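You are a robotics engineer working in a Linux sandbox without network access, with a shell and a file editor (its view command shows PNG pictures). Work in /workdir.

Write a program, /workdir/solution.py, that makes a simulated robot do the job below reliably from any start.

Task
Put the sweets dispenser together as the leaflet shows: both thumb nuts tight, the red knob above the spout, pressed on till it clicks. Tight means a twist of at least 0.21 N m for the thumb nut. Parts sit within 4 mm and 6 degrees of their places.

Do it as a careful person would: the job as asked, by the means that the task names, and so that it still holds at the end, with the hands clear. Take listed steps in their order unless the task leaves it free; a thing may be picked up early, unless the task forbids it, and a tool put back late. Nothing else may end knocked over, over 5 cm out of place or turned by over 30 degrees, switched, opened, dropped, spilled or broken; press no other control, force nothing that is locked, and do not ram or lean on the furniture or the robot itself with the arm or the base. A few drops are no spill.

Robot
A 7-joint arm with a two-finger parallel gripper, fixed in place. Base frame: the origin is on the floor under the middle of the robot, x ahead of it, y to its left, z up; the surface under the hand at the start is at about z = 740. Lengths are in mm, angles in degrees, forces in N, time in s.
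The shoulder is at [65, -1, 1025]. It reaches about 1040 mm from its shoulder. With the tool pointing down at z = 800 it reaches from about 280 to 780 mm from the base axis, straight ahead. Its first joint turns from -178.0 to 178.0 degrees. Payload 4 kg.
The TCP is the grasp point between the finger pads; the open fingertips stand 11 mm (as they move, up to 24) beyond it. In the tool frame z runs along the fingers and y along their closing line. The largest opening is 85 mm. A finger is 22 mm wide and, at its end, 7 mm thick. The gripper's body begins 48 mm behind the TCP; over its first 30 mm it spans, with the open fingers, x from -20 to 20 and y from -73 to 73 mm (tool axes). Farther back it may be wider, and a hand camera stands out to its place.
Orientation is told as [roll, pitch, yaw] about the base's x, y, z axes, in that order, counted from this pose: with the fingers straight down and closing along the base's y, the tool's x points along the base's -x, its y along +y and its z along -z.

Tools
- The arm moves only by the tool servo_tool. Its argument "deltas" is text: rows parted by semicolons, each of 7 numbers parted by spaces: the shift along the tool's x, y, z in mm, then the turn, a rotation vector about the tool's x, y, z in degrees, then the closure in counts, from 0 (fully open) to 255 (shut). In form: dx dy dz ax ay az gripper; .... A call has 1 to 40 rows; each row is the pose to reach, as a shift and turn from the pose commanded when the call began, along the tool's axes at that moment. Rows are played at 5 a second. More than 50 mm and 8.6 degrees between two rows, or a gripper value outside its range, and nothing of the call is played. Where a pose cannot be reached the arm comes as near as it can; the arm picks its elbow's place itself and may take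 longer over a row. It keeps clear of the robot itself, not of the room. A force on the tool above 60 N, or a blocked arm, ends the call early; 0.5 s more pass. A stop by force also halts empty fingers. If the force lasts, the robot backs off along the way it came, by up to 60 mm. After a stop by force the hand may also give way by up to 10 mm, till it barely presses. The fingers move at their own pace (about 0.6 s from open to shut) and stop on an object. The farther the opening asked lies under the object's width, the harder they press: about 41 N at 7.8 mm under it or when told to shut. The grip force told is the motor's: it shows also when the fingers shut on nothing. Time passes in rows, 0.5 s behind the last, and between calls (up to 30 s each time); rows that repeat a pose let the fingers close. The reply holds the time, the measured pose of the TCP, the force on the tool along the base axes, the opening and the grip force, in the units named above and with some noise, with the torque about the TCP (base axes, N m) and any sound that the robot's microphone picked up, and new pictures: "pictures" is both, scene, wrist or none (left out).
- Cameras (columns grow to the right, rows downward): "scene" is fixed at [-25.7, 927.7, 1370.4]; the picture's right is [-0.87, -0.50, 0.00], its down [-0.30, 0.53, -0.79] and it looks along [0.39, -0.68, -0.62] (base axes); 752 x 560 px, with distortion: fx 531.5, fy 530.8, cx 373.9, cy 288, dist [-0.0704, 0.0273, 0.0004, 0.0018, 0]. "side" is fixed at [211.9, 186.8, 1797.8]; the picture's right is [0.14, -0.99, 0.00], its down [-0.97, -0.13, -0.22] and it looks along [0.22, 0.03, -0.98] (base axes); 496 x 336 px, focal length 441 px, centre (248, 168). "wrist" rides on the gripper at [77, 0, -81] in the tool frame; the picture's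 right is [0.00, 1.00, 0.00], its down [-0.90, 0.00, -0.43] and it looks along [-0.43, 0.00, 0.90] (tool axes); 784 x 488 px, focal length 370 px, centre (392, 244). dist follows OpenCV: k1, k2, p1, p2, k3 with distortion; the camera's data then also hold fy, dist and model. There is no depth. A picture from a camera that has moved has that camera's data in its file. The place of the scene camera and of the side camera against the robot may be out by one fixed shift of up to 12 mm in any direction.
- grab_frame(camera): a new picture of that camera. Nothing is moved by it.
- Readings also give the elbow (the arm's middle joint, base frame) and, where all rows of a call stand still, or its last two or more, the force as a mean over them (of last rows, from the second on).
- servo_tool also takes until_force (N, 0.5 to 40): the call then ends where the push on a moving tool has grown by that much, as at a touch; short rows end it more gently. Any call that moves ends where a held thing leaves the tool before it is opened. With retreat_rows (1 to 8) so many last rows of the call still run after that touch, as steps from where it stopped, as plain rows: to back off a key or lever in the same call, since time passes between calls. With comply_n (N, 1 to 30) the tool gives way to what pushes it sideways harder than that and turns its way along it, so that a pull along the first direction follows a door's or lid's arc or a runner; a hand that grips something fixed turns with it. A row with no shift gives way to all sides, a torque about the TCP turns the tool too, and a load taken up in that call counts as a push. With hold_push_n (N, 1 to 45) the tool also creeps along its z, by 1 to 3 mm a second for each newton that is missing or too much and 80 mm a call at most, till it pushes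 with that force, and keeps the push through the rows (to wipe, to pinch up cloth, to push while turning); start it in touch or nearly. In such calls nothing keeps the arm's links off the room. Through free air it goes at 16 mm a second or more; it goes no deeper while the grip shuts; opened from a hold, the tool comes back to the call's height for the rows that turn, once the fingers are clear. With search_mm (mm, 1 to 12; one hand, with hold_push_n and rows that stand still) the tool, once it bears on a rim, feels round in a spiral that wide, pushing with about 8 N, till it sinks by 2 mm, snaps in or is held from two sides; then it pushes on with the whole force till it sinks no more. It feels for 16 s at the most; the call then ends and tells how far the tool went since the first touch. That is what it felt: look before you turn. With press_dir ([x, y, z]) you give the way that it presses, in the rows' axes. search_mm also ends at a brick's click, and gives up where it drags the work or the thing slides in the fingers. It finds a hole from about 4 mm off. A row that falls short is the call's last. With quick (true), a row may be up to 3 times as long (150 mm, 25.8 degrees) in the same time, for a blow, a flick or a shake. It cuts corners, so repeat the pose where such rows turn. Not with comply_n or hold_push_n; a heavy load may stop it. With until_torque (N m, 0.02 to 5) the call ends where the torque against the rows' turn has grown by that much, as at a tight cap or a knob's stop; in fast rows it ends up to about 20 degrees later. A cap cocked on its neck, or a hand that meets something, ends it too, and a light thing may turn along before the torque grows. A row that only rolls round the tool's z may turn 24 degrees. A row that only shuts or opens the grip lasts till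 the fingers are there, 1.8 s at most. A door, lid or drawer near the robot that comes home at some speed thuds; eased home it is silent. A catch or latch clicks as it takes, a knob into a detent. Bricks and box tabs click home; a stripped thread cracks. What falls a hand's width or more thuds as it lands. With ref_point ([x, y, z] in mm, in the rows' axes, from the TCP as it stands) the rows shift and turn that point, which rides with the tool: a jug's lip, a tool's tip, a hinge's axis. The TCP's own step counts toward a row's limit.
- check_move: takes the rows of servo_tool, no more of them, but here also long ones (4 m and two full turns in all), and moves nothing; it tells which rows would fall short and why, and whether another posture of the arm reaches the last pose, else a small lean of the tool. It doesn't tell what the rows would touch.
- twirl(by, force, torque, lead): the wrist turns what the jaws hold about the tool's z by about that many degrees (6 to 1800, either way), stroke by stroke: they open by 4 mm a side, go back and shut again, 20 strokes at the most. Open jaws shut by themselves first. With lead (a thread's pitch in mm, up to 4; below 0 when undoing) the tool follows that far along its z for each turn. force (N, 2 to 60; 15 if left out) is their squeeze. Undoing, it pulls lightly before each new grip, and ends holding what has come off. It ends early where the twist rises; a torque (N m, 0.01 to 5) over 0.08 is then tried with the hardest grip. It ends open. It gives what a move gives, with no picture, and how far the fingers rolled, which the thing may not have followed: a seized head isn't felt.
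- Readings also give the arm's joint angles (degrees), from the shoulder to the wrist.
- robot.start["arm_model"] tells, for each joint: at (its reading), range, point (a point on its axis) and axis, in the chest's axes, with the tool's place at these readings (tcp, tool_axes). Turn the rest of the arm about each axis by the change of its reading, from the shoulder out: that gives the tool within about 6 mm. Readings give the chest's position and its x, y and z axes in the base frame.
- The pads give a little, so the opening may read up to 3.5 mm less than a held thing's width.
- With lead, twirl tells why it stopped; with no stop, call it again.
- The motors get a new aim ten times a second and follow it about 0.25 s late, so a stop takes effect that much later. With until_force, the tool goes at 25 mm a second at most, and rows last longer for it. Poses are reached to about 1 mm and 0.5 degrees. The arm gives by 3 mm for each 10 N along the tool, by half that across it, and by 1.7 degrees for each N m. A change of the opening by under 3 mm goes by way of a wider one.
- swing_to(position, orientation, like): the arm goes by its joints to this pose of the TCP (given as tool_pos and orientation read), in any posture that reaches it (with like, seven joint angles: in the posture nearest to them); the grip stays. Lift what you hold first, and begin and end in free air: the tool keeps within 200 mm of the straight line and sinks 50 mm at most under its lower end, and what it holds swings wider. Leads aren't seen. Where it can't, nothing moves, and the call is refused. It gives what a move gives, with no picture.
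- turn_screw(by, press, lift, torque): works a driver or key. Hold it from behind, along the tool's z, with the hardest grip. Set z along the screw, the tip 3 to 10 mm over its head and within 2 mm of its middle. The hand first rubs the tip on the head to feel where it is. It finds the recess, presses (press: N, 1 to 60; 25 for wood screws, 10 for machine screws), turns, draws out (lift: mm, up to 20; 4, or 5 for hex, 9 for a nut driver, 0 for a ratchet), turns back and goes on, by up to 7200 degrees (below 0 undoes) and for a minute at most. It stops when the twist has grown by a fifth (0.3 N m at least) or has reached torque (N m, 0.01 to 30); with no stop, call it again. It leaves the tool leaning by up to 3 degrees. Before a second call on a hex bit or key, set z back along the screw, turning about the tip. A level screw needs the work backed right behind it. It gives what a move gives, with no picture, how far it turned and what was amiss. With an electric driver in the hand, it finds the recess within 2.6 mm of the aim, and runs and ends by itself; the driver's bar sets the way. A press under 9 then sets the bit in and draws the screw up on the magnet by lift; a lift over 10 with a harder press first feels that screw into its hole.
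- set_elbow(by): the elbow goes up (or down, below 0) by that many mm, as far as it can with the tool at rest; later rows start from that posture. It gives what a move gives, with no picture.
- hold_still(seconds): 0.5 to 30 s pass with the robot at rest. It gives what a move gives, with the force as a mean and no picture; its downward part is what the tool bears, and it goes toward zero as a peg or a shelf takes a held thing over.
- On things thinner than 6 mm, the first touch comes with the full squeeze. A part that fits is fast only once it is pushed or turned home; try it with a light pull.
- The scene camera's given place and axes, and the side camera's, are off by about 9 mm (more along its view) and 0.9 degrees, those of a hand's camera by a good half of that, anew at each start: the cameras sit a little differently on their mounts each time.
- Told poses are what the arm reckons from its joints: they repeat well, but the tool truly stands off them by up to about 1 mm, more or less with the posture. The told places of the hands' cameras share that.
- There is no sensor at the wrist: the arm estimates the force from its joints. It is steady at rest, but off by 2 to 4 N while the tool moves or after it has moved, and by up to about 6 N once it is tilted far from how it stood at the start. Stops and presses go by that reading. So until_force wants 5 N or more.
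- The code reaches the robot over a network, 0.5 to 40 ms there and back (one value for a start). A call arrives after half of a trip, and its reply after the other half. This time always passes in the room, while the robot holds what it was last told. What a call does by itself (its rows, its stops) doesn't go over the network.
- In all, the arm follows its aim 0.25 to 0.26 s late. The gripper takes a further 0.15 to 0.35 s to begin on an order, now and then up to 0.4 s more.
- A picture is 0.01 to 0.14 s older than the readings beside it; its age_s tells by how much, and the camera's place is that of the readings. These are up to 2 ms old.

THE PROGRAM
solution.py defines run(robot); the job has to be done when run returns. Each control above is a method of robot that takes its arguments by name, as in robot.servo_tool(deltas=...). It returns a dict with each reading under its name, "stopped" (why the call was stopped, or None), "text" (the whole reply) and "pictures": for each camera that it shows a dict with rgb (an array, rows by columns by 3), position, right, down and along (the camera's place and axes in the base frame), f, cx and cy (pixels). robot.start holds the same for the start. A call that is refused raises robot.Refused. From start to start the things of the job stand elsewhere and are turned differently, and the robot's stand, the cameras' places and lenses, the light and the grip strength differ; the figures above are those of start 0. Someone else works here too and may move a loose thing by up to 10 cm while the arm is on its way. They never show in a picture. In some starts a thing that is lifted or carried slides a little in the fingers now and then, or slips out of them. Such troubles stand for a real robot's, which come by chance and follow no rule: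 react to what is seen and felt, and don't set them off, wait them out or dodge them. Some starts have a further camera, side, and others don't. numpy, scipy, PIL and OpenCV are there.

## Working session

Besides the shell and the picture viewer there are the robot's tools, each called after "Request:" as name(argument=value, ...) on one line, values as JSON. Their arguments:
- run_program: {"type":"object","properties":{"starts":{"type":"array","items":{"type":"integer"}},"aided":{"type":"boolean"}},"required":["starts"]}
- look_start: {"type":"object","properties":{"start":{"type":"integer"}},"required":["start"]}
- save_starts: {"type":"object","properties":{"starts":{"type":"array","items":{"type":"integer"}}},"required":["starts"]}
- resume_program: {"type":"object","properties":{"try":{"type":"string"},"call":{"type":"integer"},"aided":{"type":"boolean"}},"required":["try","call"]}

Start 0 reads:
t: 0.0
tool_pos: [148.2, 434.6, 1052.7]
orientation: [-0.1, 0.1, 0.0]
force: [0.0, 0.0, 0.0]
ft_torque: [0.0, 0.0, 0.0]
gripper_width: 85.2
finger_force: 0.1
joint angles: [74.9, 19.0, -4.9, 82.3, 1.6, 79.0, 100.2]
elbow: [101.3, 130.0, 1422.7]
chest position: [0.1, 0.1, 1024.8]
chest axes: [[1.0, 0.0004, 0.0], [-0.0004, 1.0, 0.0], [0.0, 0.0, 1.0]]
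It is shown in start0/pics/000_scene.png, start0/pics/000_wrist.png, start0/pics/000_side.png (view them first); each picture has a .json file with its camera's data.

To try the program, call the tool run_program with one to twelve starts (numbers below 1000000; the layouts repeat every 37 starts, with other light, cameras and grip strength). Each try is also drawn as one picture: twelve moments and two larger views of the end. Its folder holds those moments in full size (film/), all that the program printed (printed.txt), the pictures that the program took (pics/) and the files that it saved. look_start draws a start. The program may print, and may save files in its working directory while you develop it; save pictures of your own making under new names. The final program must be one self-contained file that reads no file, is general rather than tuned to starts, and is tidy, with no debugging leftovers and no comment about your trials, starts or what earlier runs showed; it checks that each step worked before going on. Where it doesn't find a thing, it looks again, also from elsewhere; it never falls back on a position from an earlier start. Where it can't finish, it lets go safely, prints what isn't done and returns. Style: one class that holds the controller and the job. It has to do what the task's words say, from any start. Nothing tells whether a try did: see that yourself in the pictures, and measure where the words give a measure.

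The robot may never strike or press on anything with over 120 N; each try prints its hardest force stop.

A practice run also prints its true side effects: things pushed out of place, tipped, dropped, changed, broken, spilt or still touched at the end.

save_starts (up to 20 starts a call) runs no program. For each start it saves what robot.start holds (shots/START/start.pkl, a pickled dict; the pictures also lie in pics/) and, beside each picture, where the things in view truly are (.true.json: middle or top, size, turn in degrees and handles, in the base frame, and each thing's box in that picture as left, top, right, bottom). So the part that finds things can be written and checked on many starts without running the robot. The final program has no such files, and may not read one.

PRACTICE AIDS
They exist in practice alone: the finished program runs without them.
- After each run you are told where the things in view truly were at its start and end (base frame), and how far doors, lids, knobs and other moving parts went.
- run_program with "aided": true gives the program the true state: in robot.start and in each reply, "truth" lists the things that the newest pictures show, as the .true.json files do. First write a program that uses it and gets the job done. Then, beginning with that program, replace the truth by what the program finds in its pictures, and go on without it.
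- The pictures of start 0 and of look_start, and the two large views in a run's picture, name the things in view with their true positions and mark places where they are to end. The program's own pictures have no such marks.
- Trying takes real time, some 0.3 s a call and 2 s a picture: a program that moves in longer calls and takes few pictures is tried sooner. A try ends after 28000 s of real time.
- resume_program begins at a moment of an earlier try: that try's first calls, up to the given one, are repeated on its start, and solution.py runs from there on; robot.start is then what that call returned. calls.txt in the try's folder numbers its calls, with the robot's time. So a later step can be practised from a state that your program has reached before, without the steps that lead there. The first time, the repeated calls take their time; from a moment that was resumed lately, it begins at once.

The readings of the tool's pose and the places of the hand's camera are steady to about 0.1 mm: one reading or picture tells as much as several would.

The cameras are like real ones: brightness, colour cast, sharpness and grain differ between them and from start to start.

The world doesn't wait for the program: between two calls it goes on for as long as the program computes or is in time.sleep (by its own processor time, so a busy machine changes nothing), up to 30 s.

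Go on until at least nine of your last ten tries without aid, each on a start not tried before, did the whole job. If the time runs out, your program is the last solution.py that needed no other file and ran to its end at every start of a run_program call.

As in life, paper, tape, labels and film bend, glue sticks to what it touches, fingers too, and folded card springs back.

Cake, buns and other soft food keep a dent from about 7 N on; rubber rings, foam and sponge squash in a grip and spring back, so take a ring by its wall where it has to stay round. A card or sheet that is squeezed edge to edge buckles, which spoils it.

```bash
cd /workdir && ls -laR . | head -50 && cat start0/pics/*.json; nproc; free -g; python3 -c "import cv2, scipy, numpy; print(cv2.__version__, scipy.__version__, numpy.__version__)"
```

```text
.:
total 16
drwxr-xr-x  4 agent agent 4096 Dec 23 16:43 .
drwxr-xr-x 22 root  root  4096 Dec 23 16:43 ..
drwxr-xr-x  2 agent agent 4096 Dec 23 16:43 pics
drwxr-xr-x  3 agent agent 4096 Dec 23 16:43 start0

./pics:
total 8
drwxr-xr-x 2 agent agent 4096 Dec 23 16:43 .
drwxr-xr-x 4 agent agent 4096 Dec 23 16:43 ..

./start0:
total 12
drwxr-xr-x 3 agent agent 4096 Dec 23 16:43 .
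drwxr-xr-x 4 agent agent 4096 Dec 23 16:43 ..
drwxr-xr-x 2 agent agent 4096 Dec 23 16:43 pics

./start0/pics:
total 1212
drwxr-xr-x 2 agent agent   4096 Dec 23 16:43 .
drwxr-xr-x 3 agent agent   4096 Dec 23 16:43 ..
-rw-r--r-- 1 agent agent    273 Jan  1  1970 000_scene.json
-rw-r--r-- 1 agent agent 482681 Jan  1  1970 000_scene.png
-rw-r--r-- 1 agent agent    196 Jan  1  1970 000_side.json
-rw-r--r-- 1 agent agent 254204 Jan  1  1970 000_side.png
-rw-r--r-- 1 agent agent    194 Jan  1  1970 000_wrist.json
-rw-r--r-- 1 agent agent 476089 Jan  1  1970 000_wrist.png
{"position": [-25.7, 927.7, 1370.4], "right": [-0.8686, -0.4955, 0.0], "down": [-0.305, 0.5347, -0.788], "along": [0.3905, -0.6845, -0.6156], "f": 531.5, "cx": 373.9, "cy": 288.0, "fy": 530.8, "dist": [-0.0704, 0.0273, 0.0004, 0.0018, 0], "model": "radial", "age_s": 0.033}{"position": [211.9, 186.8, 1797.8], "right": [0.1352, -0.9908, 0.0], "down": [-0.9666, -0.1319, -0.2198], "along": [0.2178, 0.0297, -0.9755], "f": 441.1, "cx": 248.0, "cy": 168.0, "age_s": 0.052}{"position": [71.0, 434.0, 1133.7], "right": [-0.0006, 1.0, -0.0016], "down": [0.9035, 0.0013, 0.4286], "along": [0.4286, -0.0012, -0.9035], "f": 370.4, "cx": 392.0, "cy": 244.0, "age_s": 0.035}2
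               total        used        free      shared  buff/cache   available
Mem:               3           0           3           0           0           3
Swap:              0           0           0
4.12.0 1.16.1 2.3.5
```

View /workdir/start0/pics/000_scene.png

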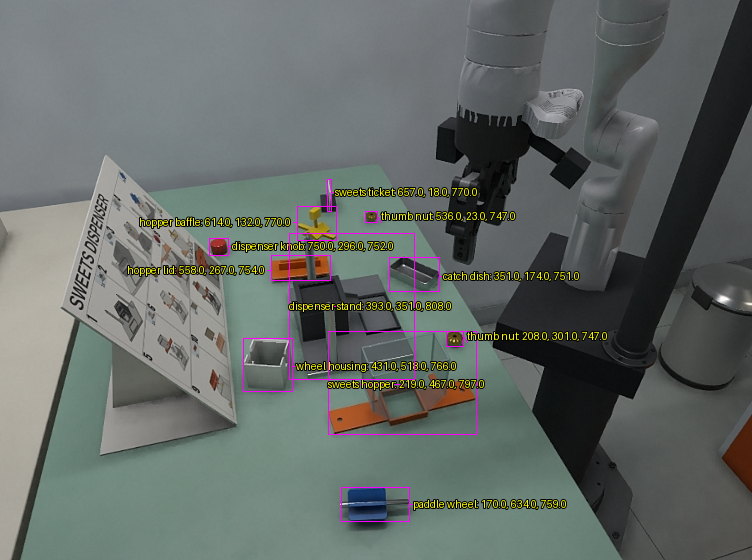

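View /workdir/start0/pics/000_wrist.png

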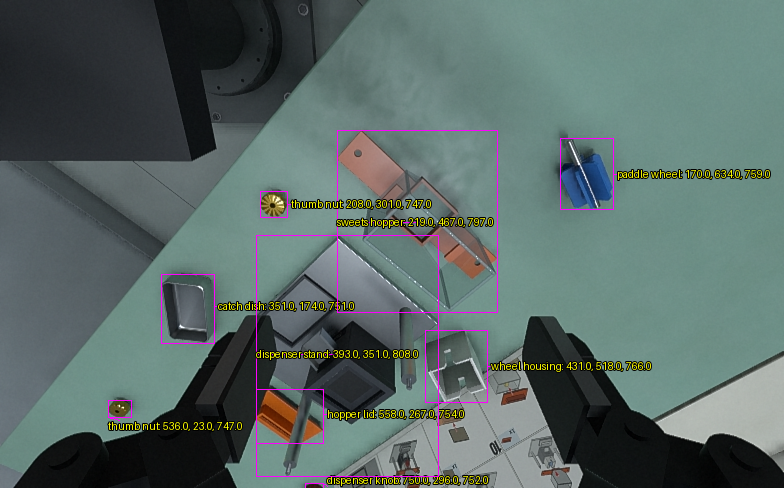

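View /workdir/start0/pics/000_side.png

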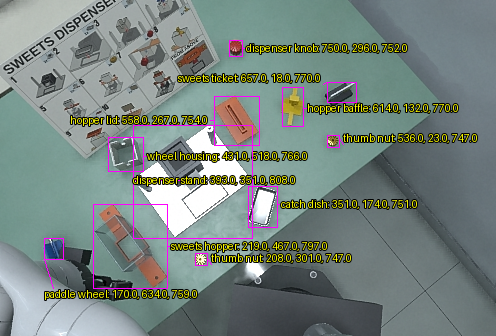

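Request:
save_starts(starts=[0,1,2,3,4,5,6,7,8,9,10,11,12,13,14,15,16,17,18,19])

```text
shots/0: start.pkl, pics/000_scene.true.json, pics/000_wrist.true.json, pics/000_side.true.json
shots/1: start.pkl, pics/000_scene.true.json, pics/000_wrist.true.json, pics/000_side.true.json
shots/2: start.pkl, pics/000_scene.true.json, pics/000_wrist.true.json, pics/000_side.true.json
shots/3: start.pkl, pics/000_scene.true.json, pics/000_wrist.true.json, pics/000_side.true.json
shots/4: start.pkl, pics/000_scene.true.json, pics/000_wrist.true.json, pics/000_side.true.json
shots/5: start.pkl, pics/000_scene.true.json, pics/000_wrist.true.json, pics/000_side.true.json
shots/6: start.pkl, pics/000_scene.true.json, pics/000_wrist.true.json, pics/000_side.true.json
shots/7: start.pkl, pics/000_scene.true.json, pics/000_wrist.true.json, pics/000_side.true.json
shots/8: start.pkl, pics/000_scene.true.json, pics/000_wrist.true.json, pics/000_side.true.json
shots/9: start.pkl, pics/000_scene.true.json, pics/000_wrist.true.json, pics/000_side.true.json
shots/10: start.pkl, pics/000_scene.true.json, pics/000_wrist.true.json, pics/000_side.true.json
shots/11: start.pkl, pics/000_scene.true.json, pics/000_wrist.true.json, pics/000_side.true.json
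shots/12: start.pkl, pics/000_scene.true.json, pics/000_wrist.true.json, pics/000_side.true.json
shots/13: start.pkl, pics/000_scene.true.json, pics/000_wrist.true.json, pics/000_side.true.json
shots/14: start.pkl, pics/000_scene.true.json, pics/000_wrist.true.json, pics/000_side.true.json
shots/15: start.pkl, pics/000_scene.true.json, pics/000_wrist.true.json, pics/000_side.true.json
shots/16: start.pkl, pics/000_scene.true.json, pics/000_wrist.true.json, pics/000_side.true.json
shots/17: start.pkl, pics/000_scene.true.json, pics/000_wrist.true.json, pics/000_side.true.json
shots/18: start.pkl, pics/000_scene.true.json, pics/000_wrist.true.json, pics/000_side.true.json
shots/19: start.pkl, pics/000_scene.true.json, pics/000_wrist.true.json, pics/000_side.true.json
```

Request:
look_start(start=1)

```text
t: 0.0
tool_pos: [363.1, 282.1, 1013.4]
orientation: [0.0, 0.0, 0.0]
force: [0.0, 0.0, 0.0]
ft_torque: [0.0, 0.0, 0.0]
gripper_width: 85.3
finger_force: 0.0
joint angles: [37.9, 16.6, -6.4, 93.2, 1.9, 70.3, 135.3]
elbow: [157.0, 69.1, 1427.9]
chest position: [-0.0, 0.1, 1024.7]
chest axes: [[1.0, 0.0, 0.0], [0.0, 1.0, 0.0], [0.0, 0.0, 1.0]]
pictures: runs/002_start1/pics/000_scene.png, runs/002_start1/pics/000_wrist.png, runs/002_start1/pics/000_side.png
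```

```bash
cd /workdir && ls -R shots/0 runs; cat shots/0/pics/000_scene.true.json; python3 -c "
import pickle
d=pickle.load(open('shots/0/start.pkl','rb'))
for k,v in d.items():
    if k=='pictures':
        for c,p in v.items(): print(c,{a:(b if a!='rgb' else b.shape) for a,b in p.items()})
    else: print(k,v)
"
```

```text
runs:
002_start1

runs/002_start1:
pics

runs/002_start1/pics:
000_scene.json
000_scene.png
000_side.json
000_side.png
000_wrist.json
000_wrist.png

shots/0:
pics
start.pkl

shots/0/pics:
000_scene.json
000_scene.png
000_scene.true.json
000_side.json
000_side.png
000_side.true.json
000_wrist.json
000_wrist.png
000_wrist.true.json
{"time_s": 0.0, "things": [{"name": "catch dish", "centre": [351.0, 174.0, 751.0], "size": [90.0, 51.0, 22.0], "yaw": -8.0, "tilt": 0, "foot_top_z": [740.0, 762.0], "box": [389, 257, 439, 291]}, {"name": "wheel housing", "centre": [431.0, 518.0, 766.0], "size": [58.0, 58.0, 53.0], "yaw": -65.0, "tilt": 0, "foot_top_z": [740.0, 793.0], "box": [243, 338, 292, 391]}, {"name": "paddle wheel", "centre": [170.0, 634.0, 759.0], "size": [42.0, 38.0, 85.0], "yaw": -57.0, "tilt": 90, "foot_top_z": [740.0, 778.0], "box": [341, 487, 409, 521]}, {"name": "sweets hopper", "centre": [219.0, 467.0, 797.0], "size": [220.0, 58.0, 115.0], "yaw": -133.0, "tilt": 0, "foot_top_z": [740.0, 855.0], "box": [328, 331, 476, 434]}, {"name": "hopper baffle", "centre": [614.0, 132.0, 770.0], "size": [101.0, 49.0, 60.0], "yaw": -2.0, "tilt": 0, "foot_top_z": [740.0, 800.0], "box": [297, 206, 336, 240]}, {"name": "hopper lid", "centre": [558.0, 267.0, 754.0], "size": [114.0, 62.0, 28.0], "yaw": -140.0, "tilt": 0, "foot_top_z": [740.0, 768.0], "box": [271, 255, 330, 280]}, {"name": "sweets ticket", "centre": [657.0, 18.0, 770.0], "size": [70.0, 3.0, 50.0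], "yaw": -52.0, "tilt": 5, "foot_top_z": [745.0, 795.0], "box": [327, 179, 331, 211]}, {"name": "thumb nut", "centre": [208.0, 301.0, 747.0], "size": [28.0, 28.0, 15.0], "yaw": 92.0, "tilt": 0, "foot_top_z": [740.0, 755.0], "box": [446, 331, 463, 346]}, {"name": "thumb nut", "centre": [536.0, 23.0, 747.0], "size": [28.0, 28.0, 15.0], "yaw": 78.0, "tilt": 0, "foot_top_z": [740.0, 755.0], "box": [365, 211, 377, 222]}, {"name": "dispenser knob", "centre": [750.0, 296.0, 752.0], "size": [34.0, 34.0, 24.0], "yaw": -120.0, "tilt": 0, "foot_top_z": [740.0, 764.0], "box": [209, 238, 228, 255]}, {"name": "dispenser stand", "centre": [393.0, 351.0, 808.0], "size": [230.0, 177.0, 136.0], "yaw": -45.0, "tilt": 0, "foot_top_z": [740.0, 875.0], "box": [289, 233, 414, 379]}]}stopped None
text t: 0.0
tool_pos: [148.2, 434.6, 1052.7]
orientation: [-0.1, 0.1, 0.0]
force: [0.0, 0.0, 0.0]
ft_torque: [0.0, 0.0, 0.0]
gripper_width: 85.2
finger_force: 0.1
joint angles: [74.9, 19.0, -4.9, 82.3, 1.6, 79.0, 100.2]
elbow: [101.3, 130.0, 1422.7]
chest position: [0.1, 0.1, 1024.8]
chest axes: [[1.0, 0.0004, 0.0], [-0.0004, 1.0, 0.0], [0.0, 0.0, 1.0]]
t 0.0
tool_pos [148.2, 434.6, 1052.7]
orientation [-0.1, 0.1, 0.0]
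force [0.0, 0.0, 0.0]
ft_torque [0.0, 0.0, 0.0]
gripper_width 85.2
finger_force 0.1
joint angles [74.9, 19.0, -4.9, 82.3, 1.6, 79.0, 100.2]
elbow [101.3, 130.0, 1422.7]
chest position [0.1, 0.1, 1024.8]
chest axes [[1.0, 0.0004, 0.0], [-0.0004, 1.0, 0.0], [0.0, 0.0, 1.0]]
scene {'position': array([ -25.7,  927.7, 1370.4]), 'right': array([-0.8686, -0.4955,  0.    ]), 'down': array([-0.305 ,  0.5347, -0.788 ]), 'along': array([ 0.3905, -0.6845, -0.6156]), 'f': 531.5, 'cx': 373.9, 'cy': 288.0, 'fy': 530.8, 'dist': array([-0.0704,  0.0273,  0.0004,  0.0018,  0.    ]), 'model': 'radial', 'age_s': 0.033, 'rgb': (560, 752, 3)}
wrist {'position': array([  71. ,  434. , 1133.7]), 'right': array([-6.0e-04,  1.0e+00, -1.6e-03]), 'down': array([0.9035, 0.0013, 0.4286]), 'along': array([ 0.4286, -0.0012, -0.9035]), 'f': 370.4, 'cx': 392.0, 'cy': 244.0, 'age_s': 0.035, 'rgb': (488, 784, 3)}
side {'position': array([ 211.9,  186.8, 1797.8]), 'right': array([ 0.1352, -0.9908,  0.    ]), 'down': array([-0.9666, -0.1319, -0.2198]), 'along': array([ 0.2178,  0.0297, -0.9755]), 'f': 441.1, 'cx': 248.0, 'cy': 168.0, 'age_s': 0.052, 'rgb': (336, 496, 3)}
arm_model {'at': [74.87, 19.0, -4.89, 82.26, 1.59, 78.96, 100.2], 'range': [[-175.0, 175.0], [-126.0, 126.0], [-175.0, 175.0], [2.0, 145.0], [-175.0, 175.0], [-117.0, 117.0], [-175.0, 175.0]], 'point': [[60.0, 0.0, -128.4], [65.2, -1.4, 0.0], [89.2, 63.1, 198.9], [100.8, 130.4, 398.0], [130.7, 332.8, 357.7], [148.9, 435.1, 337.2], [148.6, 434.7, 169.7]], 'axis': [[0.0, 0.0, 1.0], [-0.9653, 0.261, 0.0], [-0.085, -0.3143, -0.9455], [-0.9829, 0.1822, 0.0278], [-0.1735, -0.9655, 0.1941], [-0.9842, 0.177, 0.0006], [0.001, 0.0026, 1.0]], 'slides': [False, False, False, False, False, False, False], 'tcp': [148.5, 434.3, 27.7], 'tool_axes': [[-1.0,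 -0.0001, 0.001], [-0.0001, 1.0, -0.0026], [-0.001, -0.0026, -1.0]]}
```

View /workdir/runs/002_start1/pics/000_scene.png

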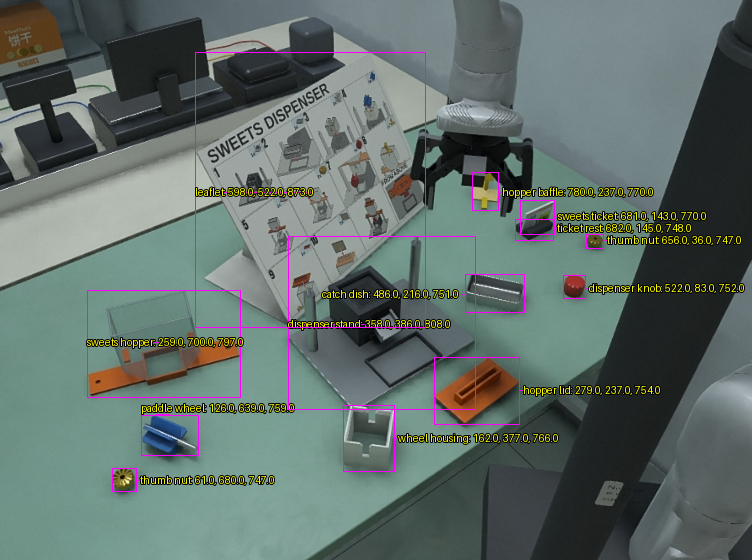

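View /workdir/runs/002_start1/pics/000_wrist.png

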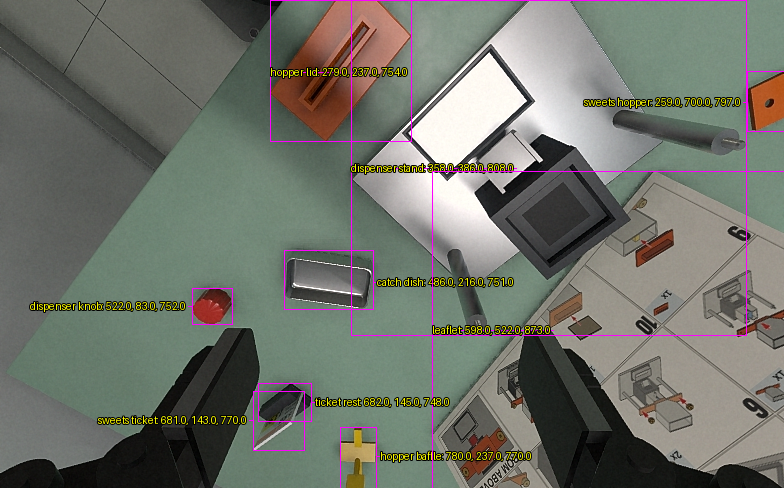

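Request:
save_starts(starts=[20,21,22,23,24,25,26,27,28,29,30,31,32,33,34,35,36])

```text
shots/20: start.pkl, pics/000_scene.true.json, pics/000_wrist.true.json, pics/000_side.true.json
shots/21: start.pkl, pics/000_scene.true.json, pics/000_wrist.true.json, pics/000_side.true.json
shots/22: start.pkl, pics/000_scene.true.json, pics/000_wrist.true.json, pics/000_side.true.json
shots/23: start.pkl, pics/000_scene.true.json, pics/000_wrist.true.json, pics/000_side.true.json
shots/24: start.pkl, pics/000_scene.true.json, pics/000_wrist.true.json, pics/000_side.true.json
shots/25: start.pkl, pics/000_scene.true.json, pics/000_wrist.true.json, pics/000_side.true.json
shots/26: start.pkl, pics/000_scene.true.json, pics/000_wrist.true.json, pics/000_side.true.json
shots/27: start.pkl, pics/000_scene.true.json, pics/000_wrist.true.json, pics/000_side.true.json
shots/28: start.pkl, pics/000_scene.true.json, pics/000_wrist.true.json, pics/000_side.true.json
shots/29: start.pkl, pics/000_scene.true.json, pics/000_wrist.true.json, pics/000_side.true.json
shots/30: start.pkl, pics/000_scene.true.json, pics/000_wrist.true.json, pics/000_side.true.json
shots/31: start.pkl, pics/000_scene.true.json, pics/000_wrist.true.json, pics/000_side.true.json
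shots/32: start.pkl, pics/000_scene.true.json, pics/000_wrist.true.json, pics/000_side.true.json
shots/33: start.pkl, pics/000_scene.true.json, pics/000_wrist.true.json, pics/000_side.true.json
shots/34: start.pkl, pics/000_scene.true.json, pics/000_wrist.true.json, pics/000_side.true.json
shots/35: start.pkl, pics/000_scene.true.json, pics/000_wrist.true.json, pics/000_side.true.json
shots/36: start.pkl, pics/000_scene.true.json, pics/000_wrist.true.json, pics/000_side.true.json
```

```bash
cd /workdir && mkdir -p dev && cat > dev/sheet.py <<'E'
import pickle,json,glob,numpy as np,cv2,os
for s in range(37):
    d=pickle.load(open(f'shots/{s}/start.pkl','rb'))
    T={}
    for f in glob.glob(f'shots/{s}/pics/*.true.json'):
        for t in json.load(open(f))['things']:
            T[(t['name'],tuple(t['centre']))]=t
    print(s,d['tool_pos'],d['orientation'],list(d['pictures']),d['joint angles'],d['chest position'],np.round(d['pictures']['scene']['position']), d['pictures']['wrist']['f'],d['pictures']['wrist'].get('dist'))
    if s<6:
      for k in sorted(T): t=T[k];print('   ',t['name'],t['centre'],t['size'],t['yaw'],t['tilt'],t['foot_top_z'])
for k in range(0,37,12):
    ims=[cv2.resize(pickle.load(open(f'shots/{s}/start.pkl','rb'))['pictures']['scene']['rgb'],(500,372),interpolation=cv2.INTER_AREA) for s in range(k,min(k+12,37))]
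    while len(ims)<12: ims.append(ims[0]*0)
    cv2.imwrite(f'dev/sheet{k}.png',np.vstack([np.hstack(ims[i:i+4]) for i in range(0,12,4)])[...,::-1])
E
python3 dev/sheet.py
```

```text
0 [148.2, 434.6, 1052.7] [-0.1, 0.1, 0.0] ['scene', 'wrist', 'side'] [74.9, 19.0, -4.9, 82.3, 1.6, 79.0, 100.2] [0.1, 0.1, 1024.8] [ -26.  928. 1370.] 370.4 None
    catch dish [351.0, 174.0, 751.0] [90.0, 51.0, 22.0] -8.0 0 [740.0, 762.0]
    dispenser knob [750.0, 296.0, 752.0] [34.0, 34.0, 24.0] -120.0 0 [740.0, 764.0]
    dispenser stand [393.0, 351.0, 808.0] [230.0, 177.0, 136.0] -45.0 0 [740.0, 875.0]
    hopper baffle [614.0, 132.0, 770.0] [101.0, 49.0, 60.0] -2.0 0 [740.0, 800.0]
    hopper lid [558.0, 267.0, 754.0] [114.0, 62.0, 28.0] -140.0 0 [740.0, 768.0]
    paddle wheel [170.0, 634.0, 759.0] [42.0, 38.0, 85.0] -57.0 90 [740.0, 778.0]
    sweets hopper [219.0, 467.0, 797.0] [220.0, 58.0, 115.0] -133.0 0 [740.0, 855.0]
    sweets ticket [657.0, 18.0, 770.0] [70.0, 3.0, 50.0] -52.0 5 [745.0, 795.0]
    thumb nut [208.0, 301.0, 747.0] [28.0, 28.0, 15.0] 92.0 0 [740.0, 755.0]
    thumb nut [536.0, 23.0, 747.0] [28.0, 28.0, 15.0] 78.0 0 [740.0, 755.0]
    wheel housing [431.0, 518.0, 766.0] [58.0, 58.0, 53.0] -65.0 0 [740.0, 793.0]
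1 [363.1, 282.1, 1013.4] [0.0, 0.0, 0.0] ['scene', 'wrist', 'side'] [37.9, 16.6, -6.4, 93.2, 1.9, 70.3, 135.3] [-0.0, 0.1, 1024.7] [-364.  315. 1531.] 370.4 None
    catch dish [486.0, 216.0, 751.0] [90.0, 51.0, 22.0] 81.0 0 [740.0, 762.0]
    dispenser knob [522.0, 83.0, 752.0] [34.0, 34.0, 24.0] 144.0 0 [740.0, 764.0]
    dispenser stand [358.0, 386.0, 808.0] [230.0, 177.0, 136.0] -45.0 0 [740.0, 875.0]
    hopper baffle [780.0, 237.0, 770.0] [101.0, 49.0, 60.0] 179.0 0 [740.0, 800.0]
    hopper lid [279.0, 237.0, 754.0] [114.0, 62.0, 28.0] -42.0 0 [740.0, 768.0]
    leaflet [598.0, 522.0, 873.0] [420.0, 193.0, 265.0] -27.0 0 [740.0, 1005.0]
    paddle wheel [126.0, 639.0, 759.0] [42.0, 38.0, 85.0] -17.0 90 [740.0, 778.0]
    sweets hopper [259.0, 700.0, 797.0] [220.0, 58.0, 115.0] -61.0 0 [740.0, 855.0]
    sweets ticket [681.0, 143.0, 770.0] [70.0, 3.0, 50.0] -47.0 5 [745.0, 795.0]
    thumb nut [61.0, 680.0, 747.0] [28.0, 28.0, 15.0] 44.0 0 [740.0, 755.0]
    thumb nut [656.0, 36.0, 747.0] [28.0, 28.0, 15.0] -111.0 0 [740.0, 755.0]
    ticket rest [682.0, 145.0, 748.0] [60.0, 36.0, 16.0] -47.0 0 [740.0, 756.0]
    wheel housing [162.0, 377.0, 766.0] [58.0, 58.0, 53.0] -90.0 0 [740.0, 793.0]
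2 [386.9, 293.9, 1042.6] [0.0, 0.1, 0.1] ['scene', 'wrist', 'side'] [35.7, 18.9, -8.6, 84.3, 2.8, 77.0, 135.6] [-0.1, 0.1, 1024.9] [-482.  573. 1370.] 370.4 None
    catch dish [560.0, 15.0, 751.0] [90.0, 51.0, 22.0] -42.0 0 [740.0, 762.0]
    dispenser knob [479.0, 155.0, 752.0] [34.0, 34.0, 24.0] -103.0 0 [740.0, 764.0]
    dispenser stand [358.0, 457.0, 808.0] [230.0, 177.0, 136.0] -45.0 0 [740.0, 875.0]
    hopper baffle [688.0, 218.0, 770.0] [101.0, 49.0, 60.0] -142.0 0 [740.0, 800.0]
    hopper lid [612.0, 327.0, 754.0] [114.0, 62.0, 28.0] 151.0 0 [740.0, 768.0]
    paddle wheel [67.0, 662.0, 759.0] [42.0, 38.0, 85.0] -16.0 90 [740.0, 778.0]
    sweets hopper [200.0, 732.0, 797.0] [220.0, 58.0, 115.0] 162.0 0 [740.0, 855.0]
    sweets ticket [594.0, 138.0, 770.0] [70.0, 3.0, 50.0] -51.0 5 [745.0, 795.0]
    thumb nut [133.0, 563.0, 747.0] [28.0, 28.0, 15.0] -78.0 0 [740.0, 755.0]
    thumb nut [520.0, 380.0, 747.0] [28.0, 28.0, 15.0] -119.0 0 [740.0, 755.0]
    ticket rest [595.0, 140.0, 748.0] [60.0, 36.0, 16.0] -51.0 0 [740.0, 756.0]
    wheel housing [223.0, 388.0, 766.0] [58.0, 58.0, 53.0] 163.0 0 [740.0, 793.0]
3 [447.3, 108.1, 1106.4] [0.1, -0.1, 0.0] ['scene', 'wrist', 'side'] [-29.0, 24.2, -68.6, 80.2, 22.4, 90.3, 142.4] [0.0, -0.1, 1024.8] [-170.  396. 1682.] 370.4 None
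    catch dish [342.0, 319.0, 751.0] [90.0, 51.0, 22.0] 31.0 0 [740.0, 762.0]
    dispenser knob [788.0, 126.0, 752.0] [34.0, 34.0, 24.0] 121.0 0 [740.0, 764.0]
    hopper baffle [507.0, 308.0, 770.0] [101.0, 49.0, 60.0] -48.0 0 [740.0, 800.0]
    hopper lid [626.0, 411.0, 754.0] [114.0, 62.0, 28.0] -31.0 0 [740.0, 768.0]
    paddle wheel [276.0, 666.0, 759.0] [42.0, 38.0, 85.0] -57.0 90 [740.0, 778.0]
    sweets hopper [242.0, 820.0, 797.0] [220.0, 58.0, 115.0] 42.0 0 [740.0, 855.0]
    sweets ticket [625.0, 157.0, 770.0] [70.0, 3.0, 50.0] -29.0 5 [745.0, 795.0]
    thumb nut [218.0, 463.0, 747.0] [28.0, 28.0, 15.0] 54.0 0 [740.0, 755.0]
    thumb nut [687.0, 306.0, 747.0] [28.0, 28.0, 15.0] 49.0 0 [740.0, 755.0]
    ticket rest [626.0, 159.0, 748.0] [60.0, 36.0, 16.0] -29.0 0 [740.0, 756.0]
    wheel housing [271.0, 385.0, 766.0] [58.0, 58.0, 53.0] 35.0 0 [740.0, 793.0]
4 [506.0, 199.0, 996.7] [0.0, 0.0, 0.1] ['scene', 'wrist', 'side'] [4.0, 30.4, -32.7, 80.1, 16.5, 74.3, 142.4] [0.2, -0.1, 1024.9] [-259.  571. 1660.] 370.4 None
    catch dish [573.0, 336.0, 751.0] [90.0, 51.0, 22.0] -49.0 0 [740.0, 762.0]
    dispenser knob [809.0, 251.0, 752.0] [34.0, 34.0, 24.0] -67.0 0 [740.0, 764.0]
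    dispenser stand [393.0, 422.0, 808.0] [230.0, 177.0, 136.0] -45.0 0 [740.0, 875.0]
    hopper baffle [477.0, 226.0, 770.0] [101.0, 49.0, 60.0] -76.0 0 [740.0, 800.0]
    hopper lid [669.0, 221.0, 754.0] [114.0, 62.0, 28.0] -45.0 0 [740.0, 768.0]
    paddle wheel [59.0, 560.0, 759.0] [42.0, 38.0, 85.0] -27.0 90 [740.0, 778.0]
    sweets hopper [235.0, 717.0, 797.0] [220.0, 58.0, 115.0] -88.0 0 [740.0, 855.0]
    sweets ticket [574.0, 24.0, 770.0] [70.0, 3.0, 50.0] -28.0 5 [745.0, 795.0]
    thumb nut [216.0, 529.0, 747.0] [28.0, 28.0, 15.0] -171.0 0 [740.0, 755.0]
    thumb nut [247.0, 324.0, 747.0] [28.0, 28.0, 15.0] -158.0 0 [740.0, 755.0]
    ticket rest [575.0, 26.0, 748.0] [60.0, 36.0, 16.0] -28.0 0 [740.0, 756.0]
    wheel housing [163.0, 442.0, 766.0] [58.0, 58.0, 53.0] 95.0 0 [740.0, 793.0]
5 [159.0, 454.9, 1050.5] [0.0, 0.0, 0.0] ['scene', 'wrist', 'side'] [78.2, 21.7, 1.0, 78.4, -0.4, 79.8, 102.8] [-0.1, -0.2, 1024.8] [ 503. -192. 1668.] 370.4 None
    catch dish [225.0, 350.0, 751.0] [90.0, 51.0, 22.0] 129.0 0 [740.0, 762.0]
    dispenser knob [587.0, 15.0, 752.0] [34.0, 34.0, 24.0] -47.0 0 [740.0, 764.0]
    dispenser stand [429.0, 386.0, 808.0] [230.0, 177.0, 136.0] -45.0 0 [740.0, 875.0]
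    hopper baffle [669.0, 334.0, 770.0] [101.0, 49.0, 60.0] 58.0 0 [740.0, 800.0]
    hopper lid [571.0, 183.0, 754.0] [114.0, 62.0, 28.0] -12.0 0 [740.0, 768.0]
    paddle wheel [234.0, 540.0, 759.0] [42.0, 38.0, 85.0] -24.0 90 [740.0, 778.0]
    sweets hopper [337.0, 745.0, 797.0] [220.0, 58.0, 115.0] -6.0 0 [740.0, 855.0]
    sweets ticket [701.0, 53.0, 770.0] [70.0, 3.0, 50.0] -48.0 5 [745.0, 795.0]
    thumb nut [184.0, 450.0, 747.0] [28.0, 28.0, 15.0] -6.0 0 [740.0, 755.0]
    thumb nut [714.0, 269.0, 747.0] [28.0, 28.0, 15.0] 32.0 0 [740.0, 755.0]
    wheel housing [370.0, 211.0, 766.0] [58.0, 58.0, 53.0] -173.0 0 [740.0, 793.0]
6 [329.5, 345.7, 1028.9] [0.0, 0.0, 0.1] ['scene', 'wrist', 'side'] [51.1, 18.8, -1.1, 86.8, 0.4, 74.3, 127.8] [0.2, 0.1, 1024.6] [-259.  636. 1487.] 370.4 None
7 [142.7, 414.4, 1081.5] [0.0, 0.0, 0.0] ['scene', 'wrist', 'side'] [75.5, 15.4, -4.2, 81.9, 1.1, 82.8, 100.4] [0.1, 0.1, 1024.9] [-246.  351. 1580.] 370.4 None
8 [306.5, 343.3, 1101.0] [0.1, 0.0, 0.1] ['scene', 'wrist', 'side'] [54.7, 14.9, 0.9, 78.9, -0.3, 86.1, 126.2] [0.0, 0.0, 1024.7] [ 493. -308. 1643.] 370.4 None
9 [449.1, -97.9, 1032.9] [0.0, 0.0, 0.0] ['scene', 'wrist', 'side'] [15.7, 15.4, 39.1, 94.1, -10.0, 74.1, -154.8] [0.0, 0.2, 1024.7] [-214.  564. 1562.] 370.4 None
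10 [438.2, -139.6, 1081.1] [0.1, -0.2, 0.1] ['scene', 'wrist', 'side'] [8.6, 13.8, 38.2, 86.7, -8.8, 82.4, -150.0] [-0.1, 0.1, 1025.0] [ -90.  745. 1538.] 370.4 None
11 [54.9, 456.0, 1015.5] [-0.1, 0.0, 0.0] ['scene', 'wrist', 'side'] [89.0, 21.8, -2.2, 85.0, 0.9, 73.3, 88.8] [-0.1, 0.1, 1024.7] [1086.  526. 1440.] 370.4 None
12 [459.6, -12.5, 1032.6] [0.0, 0.0, 0.0] ['scene', 'wrist', 'side'] [127.5, -52.7, 74.0, 94.9, 50.9, 99.7, 128.7] [0.0, 0.1, 1024.9] [-469.  612. 1675.] 370.4 None
13 [459.5, -20.8, 1030.8] [0.0, 0.0, 0.1] ['scene', 'wrist', 'side'] [51.4, 36.4, 92.4, 95.3, -36.4, 87.1, -136.3] [-0.0, -0.2, 1024.9] [-110.  507. 1583.] 370.4 None
14 [495.4, 59.2, 1068.8] [0.0, 0.1, 0.0] ['scene', 'wrist', 'side'] [-29.7, 29.1, -62.0, 79.3, 25.4, 86.5, 149.4] [0.2, 0.0, 1024.7] [-601.  837. 1721.] 370.4 None
15 [440.5, 131.0, 1035.5] [-0.1, -0.2, 0.0] ['scene', 'wrist', 'side'] [-23.2, 24.4, -61.6, 91.2, 22.1, 77.5, 138.9] [0.0, -0.2, 1024.6] [  86. -562. 1605.] 370.4 None
16 [414.6, -111.5, 1077.1] [0.0, 0.0, -0.1] ['scene', 'wrist', 'side'] [14.1, 9.1, 38.0, 92.5, -5.7, 80.4, -155.6] [-0.1, 0.1, 1024.8] [  88.  899. 1598.] 370.4 None
17 [431.1, -330.5, 1078.8] [0.0, 0.0, 0.0] ['scene', 'wrist', 'side'] [-32.3, 25.9, 16.3, 67.5, -7.0, 87.6, -132.6] [0.0, 0.1, 1024.7] [ 248.  438. 1672.] 370.4 None
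18 [532.3, -106.4, 1007.2] [0.0, 0.0, 0.0] ['scene', 'wrist', 'side'] [13.1, 29.1, 42.2, 81.5, -19.6, 76.9, -150.1] [-0.1, 0.2, 1024.9] [-399.  992. 1577.] 370.4 None
19 [319.1, -331.5, 1066.9] [0.0, -0.1, 0.0] ['scene', 'wrist', 'side'] [-52.1, 15.3, 0.2, 84.7, -0.2, 80.0, -127.7] [-0.0, 0.0, 1024.8] [ 136.  370. 1613.] 370.4 None
20 [119.7, 427.4, 1085.9] [0.0, 0.0, 0.0] ['scene', 'wrist', 'side'] [83.2, 16.4, 1.9, 79.6, -0.5, 84.0, 98.6] [-0.1, -0.0, 1024.9] [ 927.  793. 1514.] 370.4 None
21 [291.8, 355.8, 1060.8] [0.1, 0.0, 0.0] ['scene', 'wrist', 'side'] [53.8, 16.1, -3.9, 84.8, 1.1, 79.1, 122.3] [0.2, 0.1, 1024.8] [-407.  674. 1470.] 370.4 None
22 [448.6, -13.7, 1076.5] [0.0, 0.0, -0.1] ['scene', 'wrist', 'side'] [55.1, 31.8, 94.3, 90.5, -31.7, 91.8, -141.2] [0.1, 0.0, 1024.6] [   2.  582. 1591.] 370.4 None
23 [259.0, 364.0, 1017.7] [0.0, 0.0, 0.0] ['scene', 'wrist', 'side'] [60.8, 16.2, -0.5, 92.7, 0.1, 71.1, 118.7] [-0.1, 0.0, 1024.8] [ 393. -266. 1611.] 370.4 None
24 [466.0, 271.7, 1063.5] [0.1, 0.0, 0.0] ['scene', 'wrist', 'side'] [25.2, 25.5, -13.9, 71.2, 5.9, 83.9, 141.6] [0.0, 0.1, 1025.0] [-447.  651. 1470.] 370.4 None
25 [454.3, 91.5, 1106.1] [0.0, -0.1, 0.0] ['scene', 'wrist', 'side'] [-31.9, 25.9, -71.3, 79.7, 24.5, 91.2, 143.1] [-0.1, -0.0, 1024.8] [-532.  468. 1896.] 370.4 None
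26 [447.2, 51.9, 1090.5] [0.0, -0.1, 0.0] ['scene', 'wrist', 'side'] [-42.9, 33.2, -87.2, 84.7, 33.2, 92.9, 138.2] [-0.3, -0.1, 1024.7] [-414.  596. 1434.] 370.4 None
27 [100.2, 417.9, 1020.3] [0.0, 0.0, -0.1] ['scene', 'wrist', 'side'] [84.1, 16.7, -0.3, 91.4, 0.1, 71.8, 95.5] [-0.1, -0.0, 1024.8] [ 458. -192. 1633.] 370.4 None
28 [382.1, 286.1, 1034.3] [0.0, 0.0, 0.0] ['scene', 'wrist', 'side'] [34.2, 18.1, -10.0, 87.2, 3.2, 75.0, 135.4] [0.2, -0.0, 1024.9] [-628.  489. 1624.] 370.4 None
29 [175.1, 393.3, 1024.3] [0.0, 0.0, 0.0] ['scene', 'wrist', 'side'] [73.4, 15.3, -0.1, 92.7, 0.0, 72.1, 106.5] [-0.1, -0.1, 1024.8] [-372.  723. 1452.] 370.4 None
30 [442.6, 315.1, 1064.0] [0.0, 0.0, 0.1] ['scene', 'wrist', 'side'] [36.1, 26.0, -5.5, 69.6, 2.4, 84.5, 138.8] [-0.0, -0.0, 1024.6] [-404.  636. 1399.] 370.4 None
31 [138.6, 438.8, 1044.6] [0.0, 0.0, 0.0] ['scene', 'wrist', 'side'] [79.9, 19.2, 0.4, 83.2, -0.1, 77.5, 100.4] [0.3, -0.1, 1024.6] [1074.  643. 1490.] 370.4 None
32 [359.5, 257.0, 1011.7] [-0.1, 0.1, 0.0] ['scene', 'wrist', 'side'] [30.7, 14.6, -12.4, 96.6, 3.3, 69.3, 136.0] [-0.1, -0.1, 1024.8] [-239.  540. 1615.] 370.4 None
33 [369.6, 273.5, 1000.7] [0.0, 0.0, 0.0] ['scene', 'wrist', 'side'] [33.2, 17.3, -10.7, 94.8, 3.4, 68.2, 135.3] [0.0, 0.0, 1024.8] [-405.  381. 1418.] 370.4 None
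34 [525.7, 10.4, 1020.9] [0.0, -0.2, 0.1] ['scene', 'wrist', 'side'] [-33.6, 34.6, -60.8, 81.3, 30.2, 81.2, 152.9] [0.1, 0.0, 1024.8] [-371.  522. 1539.] 370.4 None
35 [522.0, -150.4, 1031.5] [0.0, 0.0, 0.0] ['scene', 'wrist', 'side'] [7.6, 28.4, 42.6, 77.9, -19.0, 80.9, -145.5] [-0.1, 0.1, 1024.7] [ 328.  782. 1610.] 370.4 None
36 [103.4, 361.2, 1082.8] [0.0, 0.0, 0.0] ['scene', 'wrist', 'side'] [82.1, 7.3, -0.9, 91.8, 0.1, 80.9, 97.0] [-0.0, -0.0, 1024.7] [-163.  696. 1607.] 370.4 None
```

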